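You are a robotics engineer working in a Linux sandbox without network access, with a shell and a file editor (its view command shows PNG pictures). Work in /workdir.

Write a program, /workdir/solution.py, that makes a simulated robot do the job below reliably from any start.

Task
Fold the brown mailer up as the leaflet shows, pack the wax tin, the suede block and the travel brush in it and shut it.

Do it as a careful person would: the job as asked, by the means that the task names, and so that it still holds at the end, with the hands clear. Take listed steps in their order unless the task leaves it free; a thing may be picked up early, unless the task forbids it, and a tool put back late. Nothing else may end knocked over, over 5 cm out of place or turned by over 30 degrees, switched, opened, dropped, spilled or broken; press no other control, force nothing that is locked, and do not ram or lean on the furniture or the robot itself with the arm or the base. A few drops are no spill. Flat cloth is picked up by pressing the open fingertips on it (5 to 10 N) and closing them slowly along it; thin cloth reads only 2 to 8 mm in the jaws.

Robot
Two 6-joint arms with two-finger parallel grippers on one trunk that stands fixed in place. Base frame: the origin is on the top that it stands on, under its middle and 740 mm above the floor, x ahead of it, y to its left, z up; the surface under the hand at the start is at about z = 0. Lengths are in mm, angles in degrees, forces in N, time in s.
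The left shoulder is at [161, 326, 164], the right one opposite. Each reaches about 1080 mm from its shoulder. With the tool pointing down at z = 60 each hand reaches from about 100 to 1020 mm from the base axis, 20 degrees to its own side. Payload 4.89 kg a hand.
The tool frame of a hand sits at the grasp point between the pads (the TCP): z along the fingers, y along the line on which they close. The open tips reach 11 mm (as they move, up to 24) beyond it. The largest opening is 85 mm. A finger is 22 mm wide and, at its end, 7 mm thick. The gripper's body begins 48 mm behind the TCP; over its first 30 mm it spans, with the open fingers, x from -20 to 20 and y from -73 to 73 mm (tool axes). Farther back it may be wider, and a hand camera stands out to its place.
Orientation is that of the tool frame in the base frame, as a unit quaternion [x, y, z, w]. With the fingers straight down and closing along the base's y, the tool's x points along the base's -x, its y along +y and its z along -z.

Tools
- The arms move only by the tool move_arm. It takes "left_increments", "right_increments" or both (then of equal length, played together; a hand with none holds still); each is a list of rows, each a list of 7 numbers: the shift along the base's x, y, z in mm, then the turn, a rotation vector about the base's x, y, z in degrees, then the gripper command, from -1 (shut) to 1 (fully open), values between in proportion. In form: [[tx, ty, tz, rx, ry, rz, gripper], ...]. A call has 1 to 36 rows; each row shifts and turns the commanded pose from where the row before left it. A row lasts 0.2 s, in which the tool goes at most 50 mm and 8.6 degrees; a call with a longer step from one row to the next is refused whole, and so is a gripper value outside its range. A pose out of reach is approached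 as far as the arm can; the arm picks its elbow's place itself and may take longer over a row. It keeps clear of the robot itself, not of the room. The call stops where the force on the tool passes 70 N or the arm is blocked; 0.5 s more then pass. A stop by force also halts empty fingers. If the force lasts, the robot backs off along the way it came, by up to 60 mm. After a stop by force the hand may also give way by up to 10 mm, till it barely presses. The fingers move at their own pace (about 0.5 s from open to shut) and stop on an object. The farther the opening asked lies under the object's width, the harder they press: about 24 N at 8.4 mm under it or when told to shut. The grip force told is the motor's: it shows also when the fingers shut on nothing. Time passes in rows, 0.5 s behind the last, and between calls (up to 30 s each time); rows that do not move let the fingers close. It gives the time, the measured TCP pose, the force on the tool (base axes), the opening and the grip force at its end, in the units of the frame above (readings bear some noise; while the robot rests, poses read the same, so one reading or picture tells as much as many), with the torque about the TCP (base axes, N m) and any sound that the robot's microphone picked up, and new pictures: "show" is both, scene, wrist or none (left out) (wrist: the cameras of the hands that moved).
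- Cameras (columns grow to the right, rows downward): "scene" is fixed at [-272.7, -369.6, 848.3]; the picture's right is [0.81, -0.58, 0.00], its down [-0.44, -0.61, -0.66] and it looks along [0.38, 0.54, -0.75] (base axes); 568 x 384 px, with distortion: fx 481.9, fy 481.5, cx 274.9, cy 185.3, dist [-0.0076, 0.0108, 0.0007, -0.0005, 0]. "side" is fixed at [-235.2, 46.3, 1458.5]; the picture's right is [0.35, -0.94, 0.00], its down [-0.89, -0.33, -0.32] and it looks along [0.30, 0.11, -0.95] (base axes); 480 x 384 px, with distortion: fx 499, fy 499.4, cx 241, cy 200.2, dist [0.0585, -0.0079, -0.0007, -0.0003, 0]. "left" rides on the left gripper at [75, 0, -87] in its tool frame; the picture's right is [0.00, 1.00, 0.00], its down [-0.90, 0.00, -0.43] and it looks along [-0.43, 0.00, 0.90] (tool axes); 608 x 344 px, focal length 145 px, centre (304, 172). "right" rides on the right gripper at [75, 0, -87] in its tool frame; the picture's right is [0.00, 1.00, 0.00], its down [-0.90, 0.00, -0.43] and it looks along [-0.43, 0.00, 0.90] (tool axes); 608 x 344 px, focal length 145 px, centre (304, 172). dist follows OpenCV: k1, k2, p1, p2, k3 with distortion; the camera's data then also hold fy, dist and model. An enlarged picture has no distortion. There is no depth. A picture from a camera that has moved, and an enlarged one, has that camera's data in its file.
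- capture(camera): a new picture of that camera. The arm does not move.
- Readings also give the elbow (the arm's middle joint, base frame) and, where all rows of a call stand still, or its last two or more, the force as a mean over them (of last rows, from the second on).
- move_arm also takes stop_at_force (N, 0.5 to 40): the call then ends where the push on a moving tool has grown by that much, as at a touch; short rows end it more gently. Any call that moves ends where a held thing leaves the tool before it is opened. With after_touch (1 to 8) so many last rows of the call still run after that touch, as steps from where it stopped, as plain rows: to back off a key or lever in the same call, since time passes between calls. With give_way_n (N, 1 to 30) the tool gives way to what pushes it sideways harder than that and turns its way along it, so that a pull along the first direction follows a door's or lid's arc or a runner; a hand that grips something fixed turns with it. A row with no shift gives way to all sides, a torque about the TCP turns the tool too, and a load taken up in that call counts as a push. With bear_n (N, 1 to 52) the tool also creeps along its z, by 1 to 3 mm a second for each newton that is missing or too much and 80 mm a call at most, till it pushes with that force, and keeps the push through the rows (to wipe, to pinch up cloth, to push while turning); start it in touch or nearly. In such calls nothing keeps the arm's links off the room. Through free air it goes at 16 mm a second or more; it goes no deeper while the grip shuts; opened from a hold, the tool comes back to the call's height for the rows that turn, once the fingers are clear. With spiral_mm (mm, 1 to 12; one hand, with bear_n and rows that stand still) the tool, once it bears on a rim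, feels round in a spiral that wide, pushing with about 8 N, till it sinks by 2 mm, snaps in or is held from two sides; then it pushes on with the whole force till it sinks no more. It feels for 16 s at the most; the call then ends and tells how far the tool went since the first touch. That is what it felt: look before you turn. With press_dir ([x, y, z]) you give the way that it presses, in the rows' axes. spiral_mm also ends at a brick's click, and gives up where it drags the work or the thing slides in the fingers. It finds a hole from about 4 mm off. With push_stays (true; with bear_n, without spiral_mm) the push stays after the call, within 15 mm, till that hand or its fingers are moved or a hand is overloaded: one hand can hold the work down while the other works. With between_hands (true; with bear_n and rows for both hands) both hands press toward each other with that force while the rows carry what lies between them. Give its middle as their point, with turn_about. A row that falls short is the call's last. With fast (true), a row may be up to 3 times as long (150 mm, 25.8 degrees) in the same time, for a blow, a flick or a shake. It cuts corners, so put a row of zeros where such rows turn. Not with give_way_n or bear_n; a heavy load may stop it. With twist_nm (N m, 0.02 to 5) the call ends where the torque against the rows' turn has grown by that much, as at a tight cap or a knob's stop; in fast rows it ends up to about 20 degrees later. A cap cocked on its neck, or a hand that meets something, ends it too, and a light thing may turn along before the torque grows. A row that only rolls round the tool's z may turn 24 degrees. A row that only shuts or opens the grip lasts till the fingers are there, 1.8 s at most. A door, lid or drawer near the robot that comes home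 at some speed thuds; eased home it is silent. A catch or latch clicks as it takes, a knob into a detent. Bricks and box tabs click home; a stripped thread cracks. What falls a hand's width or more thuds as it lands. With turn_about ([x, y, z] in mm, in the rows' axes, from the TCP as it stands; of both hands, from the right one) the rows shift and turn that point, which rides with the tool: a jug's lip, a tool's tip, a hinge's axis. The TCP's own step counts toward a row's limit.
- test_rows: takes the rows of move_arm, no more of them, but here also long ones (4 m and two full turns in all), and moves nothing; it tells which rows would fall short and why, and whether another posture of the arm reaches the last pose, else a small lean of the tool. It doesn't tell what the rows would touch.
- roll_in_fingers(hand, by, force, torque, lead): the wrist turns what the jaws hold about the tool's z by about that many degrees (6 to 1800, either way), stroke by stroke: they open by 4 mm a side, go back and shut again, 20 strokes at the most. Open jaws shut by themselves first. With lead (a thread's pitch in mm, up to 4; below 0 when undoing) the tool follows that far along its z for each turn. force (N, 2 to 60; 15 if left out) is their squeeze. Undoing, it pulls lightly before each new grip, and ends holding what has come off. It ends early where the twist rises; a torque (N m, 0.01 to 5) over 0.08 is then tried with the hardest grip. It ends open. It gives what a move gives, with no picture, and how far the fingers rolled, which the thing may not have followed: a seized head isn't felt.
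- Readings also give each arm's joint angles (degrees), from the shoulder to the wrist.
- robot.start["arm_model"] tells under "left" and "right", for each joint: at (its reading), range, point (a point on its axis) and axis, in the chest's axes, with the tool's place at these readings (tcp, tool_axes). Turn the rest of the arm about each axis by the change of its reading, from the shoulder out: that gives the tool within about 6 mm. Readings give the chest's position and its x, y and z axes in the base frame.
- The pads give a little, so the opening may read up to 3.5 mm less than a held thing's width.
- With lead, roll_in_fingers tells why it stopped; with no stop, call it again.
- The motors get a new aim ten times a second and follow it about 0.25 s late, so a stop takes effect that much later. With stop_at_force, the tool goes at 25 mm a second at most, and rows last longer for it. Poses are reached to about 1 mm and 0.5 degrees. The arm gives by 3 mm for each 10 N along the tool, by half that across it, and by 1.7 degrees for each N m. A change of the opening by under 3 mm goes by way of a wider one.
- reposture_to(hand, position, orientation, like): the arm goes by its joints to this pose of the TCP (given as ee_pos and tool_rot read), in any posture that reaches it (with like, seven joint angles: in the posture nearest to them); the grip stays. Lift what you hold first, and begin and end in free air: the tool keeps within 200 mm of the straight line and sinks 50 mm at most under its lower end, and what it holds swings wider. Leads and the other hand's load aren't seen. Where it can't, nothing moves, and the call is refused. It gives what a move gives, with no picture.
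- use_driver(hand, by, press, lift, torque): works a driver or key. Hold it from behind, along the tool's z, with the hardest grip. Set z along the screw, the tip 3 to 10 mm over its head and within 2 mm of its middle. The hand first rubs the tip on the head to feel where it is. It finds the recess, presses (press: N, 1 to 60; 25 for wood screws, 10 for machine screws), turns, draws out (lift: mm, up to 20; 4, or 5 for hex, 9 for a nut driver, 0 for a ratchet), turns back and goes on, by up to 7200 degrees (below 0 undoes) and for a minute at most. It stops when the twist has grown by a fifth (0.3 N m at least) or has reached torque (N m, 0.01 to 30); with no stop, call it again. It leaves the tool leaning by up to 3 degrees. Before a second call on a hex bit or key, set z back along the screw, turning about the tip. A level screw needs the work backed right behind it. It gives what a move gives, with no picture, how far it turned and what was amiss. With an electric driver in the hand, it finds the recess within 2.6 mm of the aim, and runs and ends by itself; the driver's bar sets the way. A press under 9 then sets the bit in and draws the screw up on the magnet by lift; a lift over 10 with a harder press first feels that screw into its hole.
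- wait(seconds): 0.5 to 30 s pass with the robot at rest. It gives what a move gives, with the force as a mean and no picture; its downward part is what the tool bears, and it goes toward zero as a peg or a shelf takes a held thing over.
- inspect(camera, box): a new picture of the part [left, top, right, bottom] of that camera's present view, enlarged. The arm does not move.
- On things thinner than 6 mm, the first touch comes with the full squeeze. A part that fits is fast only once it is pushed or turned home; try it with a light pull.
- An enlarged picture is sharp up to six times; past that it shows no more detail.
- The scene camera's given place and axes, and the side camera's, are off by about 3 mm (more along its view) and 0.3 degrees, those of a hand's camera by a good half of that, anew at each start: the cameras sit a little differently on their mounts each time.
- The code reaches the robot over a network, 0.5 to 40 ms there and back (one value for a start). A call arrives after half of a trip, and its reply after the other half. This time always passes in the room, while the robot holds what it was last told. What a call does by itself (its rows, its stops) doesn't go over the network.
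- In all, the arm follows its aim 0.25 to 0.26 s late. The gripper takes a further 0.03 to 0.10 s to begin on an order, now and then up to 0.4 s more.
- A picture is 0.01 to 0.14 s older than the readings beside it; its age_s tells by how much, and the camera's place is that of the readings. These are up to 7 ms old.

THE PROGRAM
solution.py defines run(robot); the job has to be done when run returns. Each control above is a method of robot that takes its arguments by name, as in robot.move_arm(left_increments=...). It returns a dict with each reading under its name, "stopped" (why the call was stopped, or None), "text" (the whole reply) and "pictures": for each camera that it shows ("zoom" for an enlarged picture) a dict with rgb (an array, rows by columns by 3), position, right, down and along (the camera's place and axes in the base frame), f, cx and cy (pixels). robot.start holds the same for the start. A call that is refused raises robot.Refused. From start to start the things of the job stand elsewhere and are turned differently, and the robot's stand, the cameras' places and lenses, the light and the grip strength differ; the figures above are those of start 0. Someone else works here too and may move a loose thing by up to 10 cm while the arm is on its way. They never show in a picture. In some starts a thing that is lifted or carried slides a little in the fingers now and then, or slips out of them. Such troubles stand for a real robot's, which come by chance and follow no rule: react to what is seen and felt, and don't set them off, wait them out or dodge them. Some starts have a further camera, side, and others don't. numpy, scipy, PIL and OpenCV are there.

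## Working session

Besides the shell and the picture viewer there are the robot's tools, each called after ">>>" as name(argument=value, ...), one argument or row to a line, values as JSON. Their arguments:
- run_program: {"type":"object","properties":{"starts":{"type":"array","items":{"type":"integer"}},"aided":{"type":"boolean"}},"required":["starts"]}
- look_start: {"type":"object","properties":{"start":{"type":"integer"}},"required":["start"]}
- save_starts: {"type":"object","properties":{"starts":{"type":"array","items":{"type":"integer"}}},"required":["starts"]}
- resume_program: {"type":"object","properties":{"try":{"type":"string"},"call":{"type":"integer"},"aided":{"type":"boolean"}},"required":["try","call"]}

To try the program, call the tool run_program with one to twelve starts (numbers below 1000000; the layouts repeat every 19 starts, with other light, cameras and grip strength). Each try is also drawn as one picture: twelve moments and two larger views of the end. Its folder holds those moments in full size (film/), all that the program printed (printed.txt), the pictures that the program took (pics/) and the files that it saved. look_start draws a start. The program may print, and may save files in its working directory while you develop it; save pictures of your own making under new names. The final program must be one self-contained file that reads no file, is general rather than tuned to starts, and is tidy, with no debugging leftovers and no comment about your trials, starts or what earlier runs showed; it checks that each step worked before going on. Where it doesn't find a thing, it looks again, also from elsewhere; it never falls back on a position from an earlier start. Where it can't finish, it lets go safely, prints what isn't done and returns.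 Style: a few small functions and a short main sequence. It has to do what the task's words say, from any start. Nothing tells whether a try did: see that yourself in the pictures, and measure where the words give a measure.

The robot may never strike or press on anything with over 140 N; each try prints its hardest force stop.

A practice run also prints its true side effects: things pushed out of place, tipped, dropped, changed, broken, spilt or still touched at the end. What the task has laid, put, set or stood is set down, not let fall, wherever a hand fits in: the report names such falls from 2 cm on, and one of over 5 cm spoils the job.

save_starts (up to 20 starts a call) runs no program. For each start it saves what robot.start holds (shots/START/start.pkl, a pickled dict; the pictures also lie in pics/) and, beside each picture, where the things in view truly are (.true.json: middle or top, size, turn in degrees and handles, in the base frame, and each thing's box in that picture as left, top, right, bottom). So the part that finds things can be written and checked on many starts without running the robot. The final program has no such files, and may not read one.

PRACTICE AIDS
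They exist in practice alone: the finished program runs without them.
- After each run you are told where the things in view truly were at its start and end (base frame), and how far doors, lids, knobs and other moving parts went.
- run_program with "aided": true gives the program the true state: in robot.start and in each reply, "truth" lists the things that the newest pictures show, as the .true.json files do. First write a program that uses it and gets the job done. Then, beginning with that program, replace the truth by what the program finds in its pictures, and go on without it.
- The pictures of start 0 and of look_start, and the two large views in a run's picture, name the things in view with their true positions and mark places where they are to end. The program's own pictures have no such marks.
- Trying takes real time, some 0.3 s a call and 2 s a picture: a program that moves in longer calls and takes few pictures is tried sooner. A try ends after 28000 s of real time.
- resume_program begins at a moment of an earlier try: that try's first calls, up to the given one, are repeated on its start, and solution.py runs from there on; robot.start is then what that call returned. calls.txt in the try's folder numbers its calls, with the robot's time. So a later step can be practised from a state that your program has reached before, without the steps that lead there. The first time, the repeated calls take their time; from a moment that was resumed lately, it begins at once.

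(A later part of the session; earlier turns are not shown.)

```bash
cd /workdir && cat src/b_track.py src/f_main.py
```

```text
class Table(Area):
    """A map of the table top: how far it reaches, where it is bare, and what stands on it."""

    def __init__(self, pictures, shape):
        super().__init__((-200, -800), (760, 800), 5)
        seen = np.max([self.seen(p, "table", 0) for p in pictures], axis=0) > 0.5
        seen = (self.clearance(self.clearance(~seen) > 15) <= 15) | self.marked(folded(shape, CORNERS))
        columns, rows = (np.flatnonzero(counts > 0.3 * counts.max()) for counts in (seen.sum(axis=0), seen.sum(axis=1)))
        self.top = np.zeros(seen.shape, bool)
        self.top[rows[0]:rows[-1], columns[0]:columns[-1]] = True
        self.edge = self.xy[0, columns[-1], 0]
        self.bare = self.top & (self.clearance(self.clearance(seen) > 35) > 55)
        covered = self.top & (seen == 0) & (self.xy[..., 0] > 280)
        _, patches, sizes, _ = cv2.connectedComponentsWithStats(np.uint8(covered))
        self.tall = self.clearance(self.clearance(covered & (sizes[patches, 4] > 1000)) > 50) > 50
        rim = self.xy[self.tall & (self.clearance(~self.tall) < 40)][::60]
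        self.standing = [(*xy, z, 15) for xy in rim for z in (20, 75, 130, 185, 240)]


# Places from which the hands look over the table: ahead, aside, up, and the wrist's lean.
VIEWS = (((270, 150, 300, 25), (360, 330, 310, 35)), ((340, 110, 330, 38), (400, 430, 330, 15)), ((320, 160, 215, 0),))
SWAYING = {"front": 2, "back": 3, "lid": 4, "tuck": 4, **{f"{side} {part}": 4 for side in HANDS.values() for part in ("front ear", "back ear", "wing")}}


class Eyes:
    """Keeps track of the table, the mailer and the items with the cameras on the hands."""

    def __init__(self, arms):
        self.arms, self.items, self.shunned, self.cast = arms, {}, [], {}
        self.mount = {h: mount_error(arms.reading["pictures"][name], *arms.measured(h)) for h, name in HANDS.items()}
        self.shape = self.table = self.recognised = None

    def picture(self, hand):
        picture = self.arms.robot.capture(camera=HANDS[hand])["pictures"][HANDS[hand]]
        if hand not in self.cast:
            self.cast[hand] = colour_cast(picture)
        return tinted({**picture, "position": picture["position"] + self.mount[hand] @ camera_axes(picture)}, self.cast[hand])

    def overview(self, views):
        pictures, arms = [], self.arms
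        for x, y, z, lean in views:
            arms.move({h: route(arms, h, arms.from_base(Way(vec(x, -h * y, z), down(180, lean), 0)), 330) for h in HANDS})
            pictures += [self.picture(h) for h in HANDS]
        return pictures

    def survey(self):
        """Finds the flat blank, maps the table and finds the items."""
        pictures = []
        for views in VIEWS:
            pictures += self.overview(views)
            score, pose = spot_blank(pictures)
            if score > 0.6:
                self.shape = flat(*pose)
                self.follow(pictures=pictures)
                self.table = Table(pictures, self.shape)
                self.arms.standing = self.table.standing
                for name in ITEMS:
                    self.search(name, pictures)
                return
        raise GivenUp("the mailer is not to be seen")

    def pose(self):
        return vec(self.shape["x"], self.shape["y"], wrap(self.shape["yaw"]))

    def follow(self, angles=(), pictures=None):
        """Measures the mailer afresh, after a step that was to bring creases to these angles; the hands' frame goes with it."""
        pictures, angles = pictures or [self.picture(h) for h in HANDS], dict(angles)
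        doubts = {"x": 6, "y": 6, "yaw": 3, **{k: v for k, v in SWAYING.items() if abs(self.shape[k]) > 5}, **dict.fromkeys(angles, 6)}
        shape = bent_onto(self.shape, self.shape, angles, pictures)
        moved = shifted_onto(shape, pictures)
        if agreement(moved, pictures) > 1.1 * agreement(shape, pictures):
            shape = shifted_onto(bent_onto(moved, self.shape, angles, pictures), pictures)
        shape, errors = fitted(shape, doubts, pictures)
        self.recognised = (np.abs(errors) < 2.5).sum() > max(20, len(errors) / 2)
        if self.recognised:
            self.shape.update({k: shape[k] for k in ("x", "y", "yaw", *angles)})
        self.arms.set_frame(*self.pose())
        return self.shape

    def look_over(self, angles):
        """Measures the mailer from both sides, and from farther off if it does not look as it should."""
        for views in VIEWS[::-1]:
            self.follow(angles, self.overview(views))
            if self.recognised:
                return self.shape
        raise GivenUp("the mailer no longer has a shape that can be worked on")

    def apart(self, name, area, distance=24):
        """The cells of an area that lie so far from the other items."""
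        return np.all([area.distance(pose) > distance for other, pose in self.items.items() if other != name], axis=0)

    def search(self, name, pictures=None):
        """Looks for an item all over the table, from other places too if need be."""
        allowed = self.table.top & ~self.table.tall & self.apart(name, self.table)
        for views in VIEWS * 2:
            score, pose = spot_item(ITEMS[name], pictures or self.overview(views), self.table, allowed, range(0, 180, 10))
            if score > 0.15:
                self.items[name] = pose
                return
            pictures = None
        raise GivenUp(f"the {name} is not to be seen")

    def close_look(self, name, picture, near):
        """The exact pose of an item that lies near a place, or None. One that has tumbled is known by its outline alone."""
        item, wide = ITEMS[name], Area(near[:2] - 190, near[:2] + 190, 2.5)
        tumbled = item._replace(marks=[Mark("thing", [item.outline], item.size[2], 0.25, 0.9)])
        for looks, reach in ((item, 130), (tumbled, 25)):
            likely = self.apart(name, wide) * (wide.distance(near) < reach) * (1 - wide.distance(near) / 400)
            pose = spot_item(looks, [picture], wide, likely, range(0, 180, 10), near)[1]
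            narrow = Area(pose[:2] - 70, pose[:2] + 70, 1)
            score, pose = spot_item(looks, [picture], narrow, narrow.distance(pose) < 14, pose[2] + np.arange(-12, 13, 1.5), pose)
            if score > 0.4:
                return pose

    def relocate(self, name, picture, near):
        """Notes where an item lies now. Tells whether the picture showed it close by; else it is sought all over the table."""
        pose = self.close_look(name, picture, near)
        if pose is None:
            self.search(name)
        else:
            self.items[name] = pose
        return pose is not None

    def obstacles(self, name=None):
        """Balls for what stands on the table, the mailer's raised panels and the other items."""
        found = [*self.table.standing, *((*p, 3) for p in np.vstack(folded(self.shape, EDGES))[::4] if p[2] > 8)]
        for other, pose in self.items.items():
            length, width, _ = ITEMS[other].size
            if other != name:
                found += [(*(pose[:2] + part * (length - width) * unit(pose[2])), 10, width / 2) for part in (-0.5, 0, 0.5)]
        return np.array(found)


def work_spot(table):
    """Where both arms reach all round the blank, as far as the table's edge and what stands on it allow."""
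    spots = [vec(min(240, table.edge - 60) - 6 * k, -16 - 3 * k, -90) for k in range(8)]
    return roomiest(spots, lambda spot: table.clearance(table.tall)[table.marked(folded({**flat(*spot), "tuck": 58}, CORNERS)) > 0].min(), 5)


def between(*poses):
    """Poses on the way through these."""
    return [a + part * vec(*(b - a)[:2], wrap(b[2] - a[2])) for a, b in zip(poses, poses[1:]) for part in np.linspace(0, 1, 7)]


def drags(eyes):
    """The flaps by which the blank is dragged to the work spot, each with the poses on the way; a raised front wall goes round the mast."""
    here, work = eyes.pose(), work_spot(eyes.table)
    if -170 < here[2] < -10:
        return [(TUCK_FLAP, between(here, *[vec(work[0], 70, here[2])] * int(eyes.shape["front"] > 10), work))]
    turned = vec(min(eyes.table.edge - 143, 180), 100, -150)
    return [(FRONT_FLAP, between(here, vec(205, -55, 135), turned)), (TUCK_FLAP, between(turned, vec(work[0], 70, -150), work))]


def drag(arms, eyes, poses):
    """Drags the blank through these poses by the pinched flap."""
    grip = arms.at(1)
    for pose in poses:
        arms.go(1, arms.from_base(Way(vec(*placed(grip.tip[None], *pose)[0], grip.tip[2]), spin(z=pose[2]) * grip.turn, pace=20)))
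        eyes.shape.update(zip(("x", "y", "yaw"), pose))
        check_pinch(arms)
    eyes.follow()


def slide_blank(arms, eyes, toward):
    """Slides the blank some way toward a place, under the right hand's open fingertips."""
    touch = Way(vec(25, -30, CARD), down(-90), 85)
    shift = 110 * unit(bearing(toward - eyes.pose()))
    end = arms.from_base(arms.to_base(touch)._replace(tip=arms.to_base(touch).tip + (*shift, 0)))
    stand_by(arms, -1)
    arms.go(1, *route(arms, 1, above(touch, 6), 90))
    arms.trust_reading(1)
    arms.go(1, touch._replace(pace=3))
    arms.go(1, *pause(0.6), end._replace(pace=5), bear_n=8)
    arms.trust_reading(1)
    arms.go(1, above(end, 90))
    eyes.shape.update(zip("xy", eyes.pose()[:2] + 0.7 * shift))
    eyes.follow()


def turn_blank(arms, eyes, poses):
    """Drags the blank round by its front wall, and lets that spring back between the open jaws.
    One that lies too near the robot for both hands is only slid out."""
    if eyes.pose()[0] < 90:
        return slide_blank(arms, eyes, poses[5])
    grab_flap(arms, eyes, FRONT_FLAP)
    arms.go(1, pinch(FRONT_FLAP, 90, pace=6))
    eyes.shape["front"] = 90
    drag(arms, eyes, poses)
    arms.go(1, Way(None, opening=85), *pause(0.4), along(arms.at(1), -60, opening=85), Way(vec(0, 60, 110)))
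    eyes.follow({"front": 48})


def fetch_blank(arms, eyes):
    """Clears the way and drags the blank to the work spot, where the right hand keeps hold of the tuck flap."""
    for _ in range(8):
        ways = drags(eyes)
        clear_away(arms, eyes, footprint(eyes.table, [flat(*pose) for _, poses in ways for pose in poses], 35))
        flap, poses = ways[0]
        try:
            if flap is FRONT_FLAP:
                turn_blank(arms, eyes, poses[1:])
                continue
            grab_raised_tuck(arms, eyes) if eyes.shape["back"] > 6 else grab_flap(arms, eyes, flap)
            drag(arms, eyes, poses[1:])
            if np.abs(wrap(eyes.pose() - poses[-1])).max() < 8:
                return
        except Failed:
            pass
        let_go(arms)
        eyes.follow({flap.crease: eyes.shape[flap.crease] / 2})
    raise GivenUp("the blank could not be brought to the work spot")


def recentre(arms, eyes):
    """Drags the open tray back to the work spot by its front wall, if it has strayed."""
    work, front = work_spot(eyes.table), eyes.shape["front"]
    if front > 60 and eyes.shape["lid"] < 10 and (np.abs(wrap(eyes.pose() - work)) > (22, 22, 10)).any():
        grip = Way(vec(30, -HINGE_Y - 40 * unit(front)[0], 38), down(0), 40)
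        let_go(arms)
        stand_by(arms, -1)
        arms.go(1, *route(arms, 1, above(grip, 45), 130))
        close_on(arms, grip)
        drag(arms, eyes, between(eyes.pose(), work)[1:])
        arms.go(1, Way(None, opening=40), *pause(0.4), above(arms.at(1), 70, opening=40))
        look_out(arms)
        eyes.follow({"front": front})


def fold(arms, eyes, step, *where, to, within, also=(), tries=3):
    """Repeats a step until the creases are seen at the angles that it is to give them; others also move with it.
    What looks wrong from where the hands end is first looked at from both sides."""
    def wrong(seen):
        return ", ".join(f"the {k} crease stands at {seen[k]:.0f} instead of {to[k]} degrees" for k in to if abs(seen[k] - to[k]) > within)

    angles = {**to, **dict(also)}
    for _ in range(tries):
        with suppress(Failed):
            recentre(arms, eyes)
            step(arms, eyes, *where)
            if not wrong(eyes.follow(angles)):
                break
        let_go(arms)
        if not wrong(eyes.look_over(angles)):
            break
    else:
        raise GivenUp(wrong(eyes.shape))
    eyes.shape.update(angles)


def both(part, angle):
    return {f"{side} {part}": angle for side in HANDS.values()}


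def fold_tray(arms, eyes):
    fold(arms, eyes, fold_back_wall, to={"back": 81, "lid": -38}, within=14, also={"tuck": 40, **both("back ear", -12)}, tries=4)
    fold(arms, eyes, fold_front_wall, to={"front": 88}, within=14, also=both("front ear", -15))
    for hand in (1, -1):
        fold(arms, eyes, fold_ears, hand, to={f"{HANDS[hand]} {wall} ear": 90 for wall in ("front", "back")}, within=20)
    fold(arms, eyes, right_walls, to={"back": 82, "front": 89}, within=8, also={"lid": -36})
    for hand in (1, -1):
        fold(arms, eyes, fold_side, hand, to=side_angles(hand), within=14)


def close_box(arms, eyes):
    for hand in (1, -1):
        fold(arms, eyes, fold_wing, hand, to={f"{HANDS[hand]} wing": 92}, within=25, also={"lid": -9, "back": 85, "tuck": 38})
    fold(arms, eyes, swing_lid, to={"lid": 37}, within=14, also={"tuck": 45, "back": 90})
    fold(arms, eyes, crease_tuck, to={"tuck": 62}, within=11)
    fold(arms, eyes, shut_lid, to={"lid": 90, "tuck": 90}, within=13, tries=4)
    fold(arms, eyes, square_up, to={"lid": 90}, within=13, tries=1)


def run(robot):
    arms = Arms(robot)
    eyes = Eyes(arms)
    try:
        eyes.survey()
        fold_tray(arms, eyes)
        pack(arms, eyes)
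        close_box(arms, eyes)
        print("The mailer is folded, packed and shut.")
    except (Failed, GivenUp, robot.Refused) as trouble:
        print("Not finished:", trouble)
        let_go(arms)
```

```bash
cd /workdir && cat src/c_fold.py
```

```text
HINGE_X, HINGE_Y, WALL, LID, RIM_X = 83.3, 48.7, 61.7, 94.9, 83.5
FINGER = 11.0
TIP_CORNERS = [(x, y, 0) for x in (-FINGER, FINGER) for y in (-7, 7)]

# A flap that is lifted off the table: its crease's name, a point on that crease, the way to its edge and how far that is.
Flap = namedtuple("Flap", "crease hinge out length")
TUCK_FLAP = Flap("tuck", vec(30, HINGE_Y + WALL + LID), vec(0, 1), 56.2)
FRONT_FLAP = Flap("front", vec(-30, -HINGE_Y), vec(0, -1), 61.3)


def outward(hand):
    return 90 - 90 * hand


def lookout(hand):
    """From here that hand's camera sees the whole mailer."""
    return Way(vec(160 * hand, 80, 215), down(-90), 0)


def look_out(arms):
    for hand in sorted(HANDS, key=lambda h: arms.at(h).tip[2]):
        arms.go(hand, *route(arms, hand, lookout(hand), 215))


def lowest(turn):
    """How far a corner of the shut fingertips lies under their middle."""
    return -min(turn.apply(TIP_CORNERS)[:, 2])


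def bearing_on(point, turn):
    """The waypoint at which the shut fingertips touch that point with their lowest corner or edge."""
    corners = turn.apply(TIP_CORNERS)
    return Way(point - corners[corners[:, 2] < 0.3 - lowest(turn)].mean(axis=0), turn, 0)


def press(arms, hand, xy, turn, newtons=32.0):
    """Pins the card under the shut fingertips."""
    level = CARD + lowest(turn)
    arms.go(hand, Way(vec(*xy, level + 4), turn, 0))
    arms.trust_reading(hand)
    arms.go(hand, Way(vec(*xy, level - 1), turn, pace=2.5), Way(vec(*xy, level - newtons / 3), pace=5))
    bear(arms, hand, newtons)


def bear(arms, hand, newtons):
    """Brings a pressing hand to that force."""
    for _ in range(3):
        missing = newtons - arms.force(hand)[2]
        if abs(missing) < 5:
            return
        arms.go(hand, above(arms.at(hand), -missing / 3, pace=4))


def swing(flap, radius, angles, back, up, pace):
    """Fingertip waypoints round a crease that lies on the table."""
    return [Way(vec(*(flap.hinge + flap.out * (radius * unit(a)[0] + back)), up + radius * unit(a)[1]), pace=pace) for a in angles]


def beside(flap, height, turn=None, pace=45):
    return Way(vec(*(flap.hinge + flap.out * (flap.length + FINGER + 5)), height), turn, 0, pace)


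def catch_edge(arms, hand, flap, turn, deeper):
    """Pushes the fingers' side against a flat flap's edge, and swings it up."""
    level, hold, out = lowest(turn), arms.force(-hand)[2], vec(*flap.out, 0)
    # Friction digs the tips in when they slide away from the shoulder, and lifts them the other way.
    away, across = vec(*arms.stretch_way(hand), 0), vec(out[1], -out[0], 0)
    low = level - 1.2 - 2 * out @ away - deeper
    start = beside(flap, low).tip + across * np.sign(across @ away) * np.clip(4 - 12 * out @ away, 0, 10)
    arms.go(hand, Way(vec(*start[:2], level + 4), turn, pace=25))
    arms.trust_reading(hand)
    arms.go(hand, Way(start, turn, pace=2))
    arms.go(hand, Way(beside(flap, low).tip - (9 + deeper) * out, pace=3))
    edge = (arms.felt(hand).tip[:2] - flap.hinge) @ flap.out - flap.length
    bear(arms, -hand, hold)
    arms.go(hand, *swing(flap, flap.length - 4, (0, 3, 7, 12), edge, low + 0.6, 4), *pause(0.4),
            *swing(flap, flap.length - 3.5, range(18, 61, 7), edge, level - 0.8, 8))


def lift_flap(arms, eyes, hand, flap, turn):
    """While the other hand pins the card, creases a flap until its edge stays off the table."""
    depths = [0, 0.6, 0, 1.2, 1.8]
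    arms.go(hand, beside(flap, 0.75 * flap.length, turn))
    while eyes.follow({flap.crease: max(24, eyes.shape[flap.crease])})[flap.crease] < 12:
        if not depths:
            raise Failed(f"the {flap.crease} flap would not lift")
        catch_edge(arms, hand, flap, turn, depths.pop(0))
        arms.go(hand, beside(flap, 0.75 * flap.length, turn))
    arms.trust_reading(hand)


def get_under(flap):
    """Waypoints that take the fingertips under a creased flap and begin to raise it."""
    return [beside(flap, 3, pace=25), *swing(flap, flap.length, range(18, 44, 5), FINGER - 2.5, 3 - flap.length * unit(18)[1], 8)]


def pinch(flap, angle, **rest):
    """The grip on a flap that stands at that angle."""
    tip = vec(*(flap.hinge + flap.out * 28 * unit(angle)[0]), CARD / 2 + 28 * unit(angle)[1])
    return Way(tip, spin(z=bearing(flap.out) - 90) * down(0, 0, 90 - angle), **rest)


def on_flap(flap, out, z, turn=None, pace=45):
    return Way(vec(*(flap.hinge + out * flap.out), z), turn, pace=pace)


def plan_grab(arms, flap, obstacles):
    """The right hand's turn for lifting a flap, and a pose for the left one that pins the card behind it."""
    turns = [down(bearing(flap.out), -lean * flap.out[1]) for lean in (0, 6, 12)]
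    turn = roomiest(turns, lambda turn: min(room(1, arms.to_base(way), obstacles) for way in (beside(flap, 3, turn), on_flap(flap, 6, 25, turn))), 10)
    ways = (standing_by(arms, 1), beside(flap, 60, turn), on_flap(flap, 6, 25, turn), pinch(flap, 58))
    right = [part for way in ways for part in arm_shape(1, arms.to_base(way))[:3]]
    leans = sorted(((x, y) for x in range(-24, 25, 12) for y in range(-24, 25, 12)), key=np.linalg.norm)
    pins = (bearing_on(on_flap(flap, -behind, CARD).tip + (aside, 0, 0), down(camera, *lean))
            for aside in (-10, 25, -35, 55) for lean in leans for behind in (66, 78) for camera in range(0, 360, 45))
    obstacles = np.vstack([obstacles, *right])
    return turn, roomiest(pins, lambda way: min(room(-1, arms.to_base(above(way, z)), obstacles) for z in (0, 50)), 16)


def check_pinch(arms):
    if not 1 < arms.read(1, "opening") < 4:
        raise Failed("the flap is not in the jaws")


def close_on(arms, grip):
    arms.trust_reading(1)
    arms.go(1, grip._replace(pace=15), Way(None, opening=0), *pause(0.4))
    check_pinch(arms)


def grab_flap(arms, eyes, flap):
    """The left hand pins the blank while the right one bends a flap up and pinches it."""
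    planned, (turn, pin), grip = eyes.pose(), plan_grab(arms, flap, eyes.obstacles()), pinch(flap, 58, opening=34)
    stand_by(arms, 1)
    arms.go(-1, *route(arms, -1, above(pin, 45), 70))
    arms.go(1, *route(arms, 1, beside(flap, 60, turn), 90))
    eyes.follow()
    if np.abs(wrap(eyes.pose() - planned)).max() > 15:
        raise Failed("the blank has been moved")
    press(arms, -1, pin.tip[:2], pin.turn)
    lift_flap(arms, eyes, 1, flap, turn)
    arms.go(1, *get_under(flap), on_flap(flap, 6, 25, pace=10), *pause(0.4), on_flap(flap, 57, 35, pace=25), on_flap(flap, 65, 70), along(grip, -42))
    close_on(arms, grip)
    eyes.shape[flap.crease] = 58
    arms.go(-1, above(pin, 40))
    stand_by(arms, -1)


def chain(wall, lid, hand_angle, slack):
    """The pinch on the tuck flap that gives the back wall and the lid's crease these angles."""
    y, z = vec(HINGE_Y, 0) + WALL * unit(wall) + (LID + slack) * unit(wall + lid)
    return above(pinch(TUCK_FLAP._replace(hinge=vec(TUCK_FLAP.hinge[0], y)), hand_angle, pace=22), z)


def chain_angles(shape):
    return shape["back"], shape["lid"], np.clip(shape["back"] + shape["lid"] + shape["tuck"], 58, 110), 0


def grab_raised_tuck(arms, eyes):
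    """Pinches the tuck flap where a creased back wall holds it up."""
    stand_by(arms, -1)
    arms.go(1, *route(arms, 1, along(chain(*chain_angles(eyes.shape)), -55, opening=70), 260))
    eyes.follow({k: eyes.shape[k] for k in ("back", "lid", "tuck")})
    close_on(arms, chain(*chain_angles(eyes.shape))._replace(opening=70))


def pull_taut(arms, angles, slipped):
    """Draws back the hand until the straight chain pulls lightly on it. Tells how far out on the tuck flap the pinch has slipped."""
    for _ in range(6):
        if -arms.force(1)[1:] @ unit(angles[0]) > 2:
            break
        slipped += 2
        arms.go(1, along(chain(*angles), -slipped))
    return slipped


def fold_back_wall(arms, eyes):
    """Leads the pinched tuck flap so that the back wall is creased well past square and the lid stays leaning back.
    Pushed together near the table, a chain whose back wall has been up once buckles upward."""
    legs = (([(25, 0, 65, 4), (60, 0, 85, 5), (107, 0, 120, 5.5)], 3), ([(60, 0, 80, 3), (12, 0, 51, 2)], 0.4),
            ([(30, -30, 51, 0), (37, -42, 51, 0), (45, -54, 51, 0)], 0.6), ([(110, -70, 75, 0), (153, -80, 90, 0)], 7), ([(90, -40, 90, 0)], 0.4))
    fetch_blank(arms, eyes)
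    turn, last, slipped = down(-90, -17, -15), chain_angles(eyes.shape), 0
    arms.go(-1, *route(arms, -1, Way(vec(0, -24, 50), turn, 0), 200))
    eyes.follow()
    press(arms, -1, (0, -24), turn, 38)
    for leg, seconds in legs:
        check_pinch(arms)
        arms.go(1, *(along(chain(*angles), -slipped) for a, b in zip([last, *leg], leg) for angles in np.linspace(a, b, 5)[1:]), *pause(seconds))
        last = leg[-1]
        if last[1] == 0:
            slipped = pull_taut(arms, last, slipped)
    arms.go(1, Way(None, opening=40), along(arms.at(1), -45, opening=40), Way(vec(120, 0, 190), opening=0))
    arms.go(-1, Way(vec(0, -24, 20)))


def fold_front_wall(arms, eyes):
    flap, pushed = (FRONT_FLAP._replace(hinge=vec(x, -HINGE_Y)) for x in (54, 66))
    arms.go(-1, Way(vec(-30, 20, min(85, arms.at(-1).tip[2]))))
    press(arms, -1, (-30, 28), down(-90, -18, -3), 38)
    arms.go(1, Way(vec(120, 0, 190), None, 0), Way(vec(60, -110, 90), down(-90)))
    lift_flap(arms, eyes, 1, flap, down(-90))
    arms.go(1, *get_under(flap), *swing(pushed, 45, range(45, 136, 15), FINGER, CARD, 12))
    arms.trust_reading(1)
    arms.go(1, *swing(pushed, 45, (143, 151), FINGER, CARD, 12), *pause(7), *swing(pushed, 45, (120, 90, 70), 16, 5, 25), Way(vec(66, -95, 90)))
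    arms.go(-1, Way(vec(-45, 15, 85)))


def hold_floor(arms, hand):
    """Pins the floor on that hand's side, from above the walls, unless it does so already."""
    if arms.force(hand)[2] < 15 or np.linalg.norm(arms.at(hand).tip[:2] - (42 * hand, 0)) > 12:
        turn = down(outward(hand), 14 * hand)
        rise(arms, 85, *HANDS)
        arms.go(hand, Way(vec(60 * hand, 0, 85), turn, 0))
        press(arms, hand, (42 * hand, 0), turn, 25)


def sweep_ear(arms, hand, end):
    """Sweeps a front (-1) or back (1) ear nearly flat onto its wall, so that it springs back to square."""
    def way(out, into, z, lean_out, lean_y, swivel=0, pace=14):
        turn = down(-90 + hand * swivel, hand * lean_out, lean_y)
        return Way(vec(hand * (HINGE_X + out), end * (HINGE_Y - into), z), turn, 0, pace)

    if end > 0:
        start = [way(66, 10, 85, 6, 0, 90, 45), way(66, -34, 14, 14, 8, 90, 30), way(33, -33, 12, 32, 10, 90, 25)]
        sweep = [way(30, 14, 12, 26, 10, 90), way(16, 29, 33, 16, 0, 45)]
    else:
        start = [way(66, -10, 85, 0, -6, 0, 45), way(64, -41, 12, 0, -6, 0, 30), way(32, -40, 10, 0, -10, 0, 25)]
        sweep = [way(29, 11, 10, 9, -11, 20), way(15, 29, 33, 12, 4)]
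    sweep += [way(-8, 32, 33, 10, 2 - 8 * end), way(-19, 26, 27, 5, -16 * end)]
    hold_floor(arms, -hand)
    arms.go(hand, *start)
    arms.trust_reading(hand)
    arms.go(hand, *sweep, way(-26, 21, 12, 4, -16 * end, 0, 8), way(-27, 16, 12, 4, -16 * end, 0, 4), *pause(2.4),
            *sweep[:1:-1], way(16, 30, 33, 12, 4), way(30, 36, 85, 8, 0, 0, 45))


def fold_ear(arms, eyes, hand, end):
    """An ear that jams is not creased but pushes the tray along; then it is swept again."""
    wall, leaning = ("front", 78) if end < 0 else ("back", 69)
    for _ in range(3):
        before = eyes.pose()
        sweep_ear(arms, hand, end)
        eyes.shape[f"{HANDS[hand]} {wall} ear"] = 90
        eyes.follow({wall: leaning})
        if np.abs(wrap(eyes.pose() - before)).max() < 13:
            return
        recentre(arms, eyes)


def fold_ears(arms, eyes, hand):
    """Folds in the ears on that hand's side, and then pins the floor there, from where its camera sees them."""
    for end, wall in ((-1, "front"), (1, "back")):
        if eyes.shape[f"{HANDS[hand]} {wall} ear"] < 70:
            fold_ear(arms, eyes, hand, end)
    hold_floor(arms, hand)


def right_walls(arms, eyes):
    """Nudges both long walls upright again, or their ears would stand too high for the side walls."""
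    front = lambda y, z, pace=45: Way(vec(58, y, z), down(-90), 0, pace)
    back = lambda y, z, pace=45: Way(vec(30, y, z), down(0, 8, 8), 0, pace)
    hold_floor(arms, -1)
    arms.go(1, front(-20, 85), front(-88, 85), front(-88, 42), front(-58, 42, 10), *pause(1), front(-80, 42), front(-80, 90))
    arms.go(1, Way(vec(110, -30, 140)), Way(vec(120, 100, 200), down(0, 8, 8)), back(215, 200), back(215, 105), back(165, 112, 20),
            back(105, 145, 15), *pause(2.4), back(190, 125, 25), back(195, 215), Way(vec(130, 120, 215)), lookout(1))


def side_angles(hand):
    return {f"{HANDS[hand]} {part}": angle for part, angle in (("wall", 90), ("rim", 85), ("inner", 94))}


def lift_side(arms, eyes, hand):
    """Creases the inner wall up off the table, while the other hand pins the outer one."""
    turn, over = down(outward(hand), 0, 12), down(outward(-hand), -14 * hand, -4)
    rise(arms, 85, *HANDS)
    arms.move({hand: [Way(vec(230 * hand, 22, 85), turn, 0)], -hand: [*pause(0.6), Way(vec(122 * hand, -8, 85), over, 0)]})
    press(arms, -hand, (122 * hand, -8), over)
    lift_flap(arms, eyes, hand, Flap(f"{HANDS[hand]} inner", vec(150 * hand, 22), vec(hand, 0), 63.3), turn)


def push_till_click(arms, hand, way, depths):
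    for depth in depths:
        arms.go(hand, above(way, -depth, pace=3))
        if arms.heard("click") or arms.force(hand)[2] > 54:
            break
    return arms.heard("click")


def roll_side(arms, hand):
    """Raises a side wall, rolls its inner wall over and down, and presses it with the palm. Tells whether the tabs clicked."""
    def fork(x, z, lean, opening, y, tilt=12, pace=15):
        middle = vec(x, z) + opening / 2 * unit(-lean)
        return Way(vec(hand * middle[0], y, middle[1]), down(-90, hand * lean, tilt), opening, pace)

    path = ((212, 8, 12, 0, 28), (175, 38, 18, 0, 20), (135, 66, 26, 0, 10), (100, 84, 34, 50, 0, 14), (72, 84, 40, 50, 0, 14),
            (50, 76, 40, 50, 0, 14), (46, 63, 25, 46, 0), (53, 38, 10, 35, 10, 0), (60, 30, 2, 30, 22, -22), (81, 24, 0, 4.5, 29, -39))
    arms.go(hand, fork(232, 85, 12, 0, 28, pace=45))
    hold_floor(arms, -hand)
    arms.go(hand, fork(232, 45, 12, 0, 28, pace=45), fork(228, 6, 12, 0, 28, pace=25))
    arms.go(hand, *(fork(*p) for p in path))
    astride = fork(81, 11, 0, 4.5, 29, -39, 5)
    arms.go(hand, astride)
    clicked = arms.heard("click") or push_till_click(arms, hand, astride, (5, 8, 10.5, 13, 15.5, 18))
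    arms.go(hand, fork(81, 16, 0, 4.5, 29, -39), fork(74, 19, 0, 20, 29, -39), *pause(0.8), fork(74, 27, 0, 20, 29, -36),
            fork(74, 85, 0, 20, 0, 0, 45), Way(vec(130 * hand, 0, 130)))
    return clicked


def press_tabs(arms, hand):
    """Presses on the inner wall's top edge with the shut fingertips."""
    rise(arms, 85, -hand)
    arms.go(-hand, Way(vec(-150 * hand, 0, 130)))
    for y in (0, -20, 20):
        touch = Way(vec(hand * (RIM_X - 3), y, WALL + 2), down(-90, -10 * hand), 0)
        arms.go(hand, above(touch, 25), above(touch, 6, pace=10))
        clicked = push_till_click(arms, hand, touch, np.arange(3, 22, 3))
        arms.go(hand, above(touch, 25, pace=10))
        if clicked:
            return
    raise Failed("a side wall's tabs did not click home")


def fold_side(arms, eyes, hand):
    wall, _, inner = side_angles(hand)
    if eyes.shape[wall] < 15 and eyes.shape[inner] < 15:
        lift_side(arms, eyes, hand)
    if not roll_side(arms, hand) and eyes.follow(side_angles(hand))[wall] > 80:
        press_tabs(arms, hand)
```

```bash
cd /workdir && cat src/d_pack.py src/e_close.py; ls runs | tail -8; cat lg.sh; cat sm.py
```

```text
Grasp = namedtuple("Grasp", "hand way width lean")
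SKIM = 16


def grasp_way(item, pose, width, lean):
    """The hand as it holds an item on the table, its jaws closing along the pose's yaw. Leaning, it grips as deep as it can."""
    height = 1.5 + FINGER * abs(unit(lean)[1]) if lean else item.size[2] - 12
    return opened(Way(vec(*pose[:2], height), spin(z=pose[2]) * down(-90, 0, lean), width - 10), 0)


def grasps(item, pose, lean, crosswise):
    hand, round_one = (1 if pose[1] < 0 else -1), item.size[0] == item.size[1]
    return [Grasp(hand, grasp_way(item, pose + (0, 0, twist), item.size[across], lean), item.size[across], lean)
            for across in crosswise for twist in range(90 * across, 360, 30 if round_one else 180)]


def opened(way, opening):
    """The same pose of the hand with its jaws opened, which draws the fingertips back."""
    return along(way, tip_reach(opening) - tip_reach(way.opening), opening=opening)


def held_pose(item, grasp, way):
    """Where an item lies when the hand that holds it stands at that waypoint."""
    return vec(*way.tip[:2], bearing(way.turn.apply([0, 1, 0])) + 90 * (grasp.width != item.size[0]))


def grasp_room(grasp, obstacles):
    jaws, fingers = grasp.way.turn.apply([[0, grasp.width / 2 + 16, 0], [0, 0, 40]])
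    tips = balls(*((grasp.way.tip + side * jaws, grasp.way.tip + side * jaws - fingers, 8) for side in (-1, 1)))
    return min(gap(tips, obstacles) + 15, gap(tips, arm_shape(grasp.hand, grasp.way)[0]) - 36,
               *(room(grasp.hand, above(grasp.way, z), obstacles) for z in (0, 70)))


def holds(arms, grasp):
    return 11 < arms.read(grasp.hand, "opening") < grasp.width + 3.5


def pick(arms, eyes, name, grasp):
    """Looks at an item from just above, and lifts it if the grasp still suits it. Tells whether it is in the jaws."""
    hand, expected, obstacles = grasp.hand, eyes.items[name], eyes.obstacles(name)
    stand_by(arms, -hand)
    arms.go(hand, *route(arms, hand, arms.from_base(above(opened(grasp.way, 85), 50)), 190))
    if not eyes.relocate(name, eyes.picture(hand), expected):
        return False
    shift, turn = eyes.items[name][:2] - expected[:2], wrap(eyes.items[name][2] - expected[2], 180)
    way = grasp.way._replace(tip=grasp.way.tip + (*shift, 0), turn=spin(z=turn) * grasp.way.turn)
    if np.linalg.norm(shift) > 18 or abs(turn) > 18 or grasp_room(grasp._replace(way=way), obstacles) < min(8, grasp_room(grasp, obstacles) - 4):
        return False
    way, wide = arms.from_base(way), grasp.width + (8 if in_box(eyes, name) else 26)
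    arms.go(hand, above(opened(way, wide), 28))
    arms.trust_reading(hand)
    arms.go(hand, opened(way, wide)._replace(pace=10), *pause(0.4), Way(None, opening=0), *pause(0.6), above(way, SKIM, pace=8))
    return holds(arms, grasp)


def lower(arms, hand, goal):
    """Lowers a held item until it touches. If it lands high up, on a wall, it is tried nearer to the mailer's middle."""
    hover = arms.at(hand).tip[2]
    for nudge in (0, 8, 16):
        way = goal._replace(tip=goal.tip - vec(*nudge * unit(bearing(goal.tip)), 0))
        arms.trust_reading(hand)
        arms.go(hand, level_with(way, hover - 2))
        arms.go(hand, above(way, -7, pace=4.5), stop_at_force=4)
        if arms.at(hand).tip[2] < way.tip[2] + 28 or arms.read(hand, "opening") < 11:
            return way
        arms.go(hand, level_with(way, hover))
    raise Failed("something is in the way")


def set_down(arms, eyes, name, grasp, goal):
    """Carries the held item low over a place, sets it down there and sees where it lies."""
    hand, item = grasp.hand, ITEMS[name]
    arms.go(hand, *route(arms, hand, goal, 90, eyes.obstacles(name), goal.tip[2] + SKIM))
    goal = lower(arms, hand, goal) if holds(arms, grasp) else goal
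    if not holds(arms, grasp):
        return eyes.search(name)
    free, place = arms.read(hand, "opening") + 8.5, arms.to_base(goal)
    arms.go(hand, Way(None, opening=free), *pause(0.4), above(opened(goal, free), 75, pace=25))
    pictures = [eyes.picture(h) for h in (hand, -hand)]
    eyes.follow(pictures=pictures)
    seen = eyes.close_look(name, pictures[0], place.tip)
    eyes.items[name] = held_pose(item, grasp, place) if seen is None else seen


def transfer(arms, eyes, name, grasp, place):
    """Tries once to bring an item to a place. If the arm gets stuck, later plans shun that grasp."""
    try:
        if pick(arms, eyes, name, grasp):
            set_down(arms, eyes, name, grasp, arms.from_base(place))
    except Failed:
        eyes.shunned.append(grasp.way.turn)
        let_go(arms)
        with suppress(Failed):
            stand_by(arms, grasp.hand)


def handle(arms, eyes, name, plan):
    """Moves an item for as long as plan(eyes, name) gives a grasp and a place for it."""
    for _ in range(10):
        move = plan(eyes, name)
        if move is None:
            eyes.shunned.clear()
            return
        transfer(arms, eyes, name, *move)
    raise GivenUp(f"the {name} could not be moved")


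def best_grasp(eyes, name, pose, lean, crosswise):
    """The room at the roomiest grasp with that lean, and that grasp."""
    def room_of(grasp):
        return min(grasp_room(grasp, obstacles), 45) - 100 * any((grasp.way.turn * turn.inv()).magnitude() < 0.6 for turn in eyes.shunned)

    obstacles = eyes.obstacles(name)
    return max(((room_of(grasp), grasp) for grasp in grasps(ITEMS[name], pose, lean, crosswise)), key=lambda pair: pair[0])


def free_spots(eyes, name, hand, taken):
    """Places for an item on that hand's side and outside the taken part of the table, the handiest first."""
    table = eyes.table
    free = (table.clearance(taken) > ITEMS[name].size[0] / 2 + 8) & (table.clearance(~table.bare) > 42) & eyes.apart(name, table, 100)
    spots = [xy for xy in table.xy[::4, ::4][free[::4, ::4]] if 100 < xy[0] < 480 and hand * xy[1] < 0]
    return sorted(spots, key=lambda xy: np.linalg.norm(xy - (300, -230 * hand)) + 2 * max(0, 305 - np.linalg.norm(xy - pan_axis(hand))))[:40]


def setting_aside(eyes, name, taken):
    """A grasp of an item and a free place for it; if possible one from which it can go straight into the box."""
    def room_of(move):
        grasp, way = move
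        space = grasp_room(grasp._replace(way=way), obstacles)
        return space if space < 12 else min(space, max(12, best_grasp(eyes, name, held_pose(item, grasp, way), item.lean, [item.across])[0]))

    item, obstacles = ITEMS[name], eyes.obstacles(name)
    # An item that is taken a little askew turns into line as the jaws close.
    picks = [best_grasp(eyes, name, eyes.items[name] + (0, 0, askew), lean, {item.across, True})
             for askew in (0, -15, 15) for lean in (0, -20, 20, -32, 32, -42, 42, -50, 50)]
    picks = [grasp for space, grasp in picks if space >= min(20, max(pair[0] for pair in picks))]
    moves = [(grasp, grasp_way(item, (*xy, twist), grasp.width, grasp.lean))
             for xy in free_spots(eyes, name, picks[0].hand, taken) for grasp in picks[:3] for twist in range(0, 360, 45)]
    if not moves:
        raise GivenUp(f"there is no free place for the {name}")
    return roomiest(moves, room_of, 20)


def footprint(table, shapes, margin):
    """The part of the table that the mailer covers in these shapes, with room for the hands round it."""
    hulls = [cv2.convexHull(np.float32(np.vstack(folded(shape, CORNERS))[:, :2]))[:, 0] for shape in shapes]
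    return table.clearance(table.marked(hulls)) <= margin


def clear_away(arms, eyes, taken):
    """Sets aside the items that lie on a part of the table."""
    def plan(eyes, name):
        if (taken & (eyes.table.distance(eyes.items[name]) < ITEMS[name].size[0] / 2 - 5)).any():
            return setting_aside(eyes, name, taken)

    for name in ITEMS:
        handle(arms, eyes, name, plan)


def in_box(eyes, name):
    return (np.abs(spin(z=-eyes.pose()[2]).apply(eyes.items[name] - eyes.pose())[:2]) < (86, 52)).all()


def clear_of_flaps(eyes, name):
    """Whether an item in the box leaves room along the walls for the tuck flap and the wings."""
    x, y = placed(placed(ITEMS[name].outline, *eyes.items[name]) - eyes.pose()[:2], 0, 0, -eyes.pose()[2]).T
    return y.min() > -43 and np.abs(x).max() < 75


def place_in_box(eyes, item):
    xy = placed(np.array([item.place]), *eyes.pose())[0]
    return above(grasp_way(item, (*xy, eyes.pose()[2]), item.size[item.across], item.lean), CARD)


def packing(eyes, name):
    """The next move toward the box: straight in, or first to a place where the hand can take the item upright."""
    if in_box(eyes, name):
        return None
    item = ITEMS[name]
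    space, grasp = best_grasp(eyes, name, eyes.items[name], item.lean, [item.across])
    return (grasp, place_in_box(eyes, item)) if space >= 10 else setting_aside(eyes, name, footprint(eyes.table, [eyes.shape], 30))


def repacking(eyes, name):
    """The move that takes an item up inside the box and puts it right."""
    item, place = ITEMS[name], place_in_box(eyes, ITEMS[name])
    grasp = min(grasps(item, eyes.items[name], item.lean, [item.across]), key=lambda g: (g.way.turn * place.turn.inv()).magnitude())
    return grasp._replace(way=above(grasp.way, CARD)), place


def pack(arms, eyes):
    rise(arms, 130, *HANDS)
    for name in ITEMS:
        handle(arms, eyes, name, packing)
        for _ in range(2):
            if not clear_of_flaps(eyes, name):
                transfer(arms, eyes, name, *repacking(eyes, name))
                handle(arms, eyes, name, packing)
    look_out(arms)
    eyes.follow({k: eyes.shape[k] for k in ("back", "lid")})


def grip_side(arms, hand):
    """Takes the double side wall between the jaws, which also squares the box to the hand."""
    turn = down(-90, 0, -15)
    arms.go(hand, Way(vec(hand * 130, -30, 130), down(-90), 36), Way(vec(hand * RIM_X, -30, 100), turn))
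    arms.trust_reading(hand)
    arms.go(hand, Way(vec(hand * RIM_X, -14, 40), turn, pace=20), Way(None, opening=0), *pause(0.4))


def fold_wing(arms, eyes, hand):
    """Pushes a lid wing forward from behind, sweeps it over, and pinches it flat on the lid."""
    def way(x, y, z, opening, swivel, pace=14, lean=36, tilt=14):
        turn = spin(x=-tilt) * spin(z=hand * swivel) * down(outward(hand), hand * lean)
        return Way(vec(hand * x, y, z) + turn.apply([0, -hand * opening / 2, 0]), turn, opening, pace)

    slope = min(44, eyes.shape["back"] + eyes.shape["lid"])
    y, z = vec(HINGE_Y, 0) + WALL * unit(eyes.shape["back"]) + 72.5 * unit(slope) + 21.5 * unit(slope - 90)
    arms.go(hand, way(165, 30, 150, 0, 0, 45, 20, 0))
    grip_side(arms, -hand)
    arms.go(hand, way(165, 50, 135, 0, 0, 45, 20, 0), way(165, y + 2, z + 4, 0, 0, 45, 25, 0), way(118, y, z, 0, 0, 30, 36, 5), *pause(0.4))
    arms.go(hand, way(118, 90, 104, 10, 0), way(116, 46, 110, 50, 20), *pause(0.4), way(106, 27, 112, 54, 35), way(88, 19, 113, 54, 35),
            way(66, 23, 113, 54, 35), way(56, 42, 112, 56, 32), *pause(0.4))
    arms.go(hand, way(54, 54, 110, 30, 15, 6, 42), way(56, 60, 108, 2, 0, 4, 42), *pause(1))
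    arms.go(hand, way(56, 42, 112, 60, 20, 8), way(95, 36, 125, 70, 20), way(150, 30, 160, 50, 0, 40, 20, 0))
    arms.move({hand: [lookout(hand)], -hand: [Way(None, opening=30), *pause(0.6), along(arms.at(-hand), -60, opening=30), Way(vec(-160 * hand, -20, 170)), lookout(-hand)]})


def lid_point(rise, tuck, distance):
    """Side view of a point past the tuck's crease, with the lid open by rise."""
    return vec(HINGE_Y + 4, WALL + 1) + LID * unit(180 - rise) + distance * unit(180 - rise + tuck)


def swing_lid(arms, eyes):
    """The left hand pushes the lid over the box; the right one holds the side wall until the wing comes."""
    def way(rise, pace=16):
        return Way(vec(0, *lid_point(rise, 46, 22) + 9 * unit(120 - rise)), down(-90), 0, pace)

    grip_side(arms, 1)
    arms.go(-1, Way(vec(-60, 60, 235), down(-90), 0), Way(vec(0, 150, 215)), way(146, 30), *pause(0.4), *(way(rise) for rise in (130, 115, 100, 88)))
    arms.go(1, Way(None, opening=30), Way(vec(RIM_X, -40, 85)), Way(vec(170, -20, 110)))
    arms.go(-1, *(way(rise) for rise in (75, 60, 45, 30, 14)), *pause(1.4), way(30), way(50), way(65), Way(vec(-60, -60, 215)), lookout(-1))


def back_up(arms):
    """Stands the right fingers behind the top of the back wall."""
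    turn = down(0, 16, 38)
    arms.go(1, Way(vec(arms.at(1).tip[0], 100, 110), turn, 0), Way(vec(0, 100, 75)), Way(vec(0, 75, 48)))
    arms.trust_reading(1)
    arms.go(1, Way(vec(-4, HINGE_Y + 9, 48), turn, pace=5))


def finger_edge(y, z, lean, pace=10, higher=39):
    """The waypoint that brings the back of the shut fingers to y and z, so far above their tips: by default at their step."""
    turn = down(-90, 0, lean)
    return Way(vec(0, y, z) + turn.apply([FINGER, 0, higher]), turn, 0, pace)


def crease_tuck(arms, eyes):
    """Catches the tuck flap's edge in the step above the fingertips, and bends it well past square."""
    if arms.at(1).tip[2] > 60:
        back_up(arms)
        eyes.follow()
    arms.go(-1, finger_edge(-100, 225, 5, 45), finger_edge(-100, 168, 5, 30), *pause(0.4), finger_edge(-56, 168, 5), finger_edge(-53, 150, 5),
            *pause(0.4), finger_edge(-46, 118, 5), finger_edge(-31, 106, 0), *pause(3.4))
    arms.go(-1, finger_edge(-60, 112, 0), finger_edge(-95, 125, 0, 16), finger_edge(-95, 245, 0, 45), lookout(-1))


def tuck_in(arms):
    """Drags the tuck flap back by its face and down behind the front wall, through the thumb notch."""
    face = lambda rise, tuck, lean, pace=10: finger_edge(*lid_point(rise, tuck, 33), lean, pace, 0)
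    arms.go(-1, finger_edge(-95, 215, 0, 45), face(80, 58, -8, 30))
    arms.trust_reading(-1)
    arms.go(-1, face(60, 64, -8), face(50, 72, -8), face(46, 84, -8), *pause(0.4), face(46, 100, -8), face(44, 114, -2), *pause(0.4),
            face(34, 114, 4), face(25, 108, 8), finger_edge(-33, 103, 12, 6), finger_edge(-35, 102, 18, 3))


def shut_lid(arms, eyes):
    """The left hand leads the tuck flap in; the right one takes the lid over from it and presses it home."""
    top = lambda y, z, pace: Way(vec(25, y, z), down(0, 16, 38), 0, pace)
    if arms.at(1).tip[2] > 60:
        back_up(arms)
    tuck_in(arms)
    arms.go(1, Way(arms.at(1).tip + [0, 5, 0], pace=2), top(64, 85, 15), top(12, 104, 20), top(10, 90, 6), top(10, 84, 3))
    arms.go(-1, finger_edge(-50, 106, 18, 6), finger_edge(-85, 125, 0, 20))
    arms.go(1, top(4, 76, 4), top(-10, 68, 4), *pause(8))
    resisted = arms.force(1)[2] > 12
    arms.go(1, top(-10, 76, 2), top(20, 110, 30))
    arms.move({h: [above(arms.at(h), 50), lookout(h)] for h in HANDS})
    if resisted:
        raise GivenUp("something in the box keeps the lid from going down")


def square_up(arms, eyes):
    """Nudges the front wall upright against the shut lid."""
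    front = lambda y, z, pace: Way(vec(-12, y, z), down(-90), 0, pace)
    back_up(arms)
    arms.go(-1, front(-85, 85, 45), front(-85, 44, 25), front(-60, 44, 5), *pause(4), front(-80, 44, 10), front(-80, 150, 45))
    arms.go(1, Way(vec(0, 80, 60), pace=10), Way(vec(60, 100, 150)))
    arms.move({h: [lookout(h)] for h in HANDS})
040_start138
040_start141
040_start142
040_start145
040_start147
040_start149
041_start117
041_start131
#!/bin/bash
# lg.sh RUN [grep pattern] [width]
cat /workdir/runs/$1*/log.txt | sed -E 's/ ~hardest press.*//; s/:[0-9]+</</; s/ [0-9.]+s / /; s/ \(the readings.*//; s/; the commanded pose.*//; s/: the force on the tool changed by as much as was asked/ touch/; s/STOP stopped in/STOP/' | grep -E "${2:-^[0-9]+ [A-Z]|STOP|~}" | cut -c1-${3:-170}
import sys,re,glob
# compact summary: sequence of steps with counts, troubles
for a in sys.argv[1:]:
  for d in sorted(glob.glob('/workdir/runs/'+a)):
    out=[];last=None
    for l in open(d+'/log.txt'):
        l=re.sub(r':\d+<','<',l)
        t=l.split()[0]
        if ' SEE fold<' in l or ' SEE fold_side' in l:
            b=re.findall(r'(\w+)=(-?\d+)(?:\((-?\d+)\))?',l); out.append(f"{t}:"+','.join(f"{k}{v}"+(f"({w})" if w and abs(int(v)-int(w))>4 else '') for k,v,w in b[:2 if b[0][0] in('front','Rfe','Lfe','back') else 1]))
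        elif ' FAILED' in l: out.append(f"{t}:FAIL[{l.split('FAILED')[1].strip()[:90]}]")
        elif 'left the tool' in l: out.append(f'{t}:SLIP')
        elif 'catch_edge' in l and last!='c': out.append('c')
        elif 'press_tabs' in l and last!='t': out.append('TABS')
        elif ' SEARCH' in l and 'survey' not in l: out.append(f'{t}:SEARCH')
        elif 'CRASH' in l: out.append('CRASH')
        last='c' if 'catch_edge' in l or (last=='c' and 'bear<' in l) else 't' if 'press_tabs' in l else None
    print(d.split('/')[-1],' '.join(out))
```

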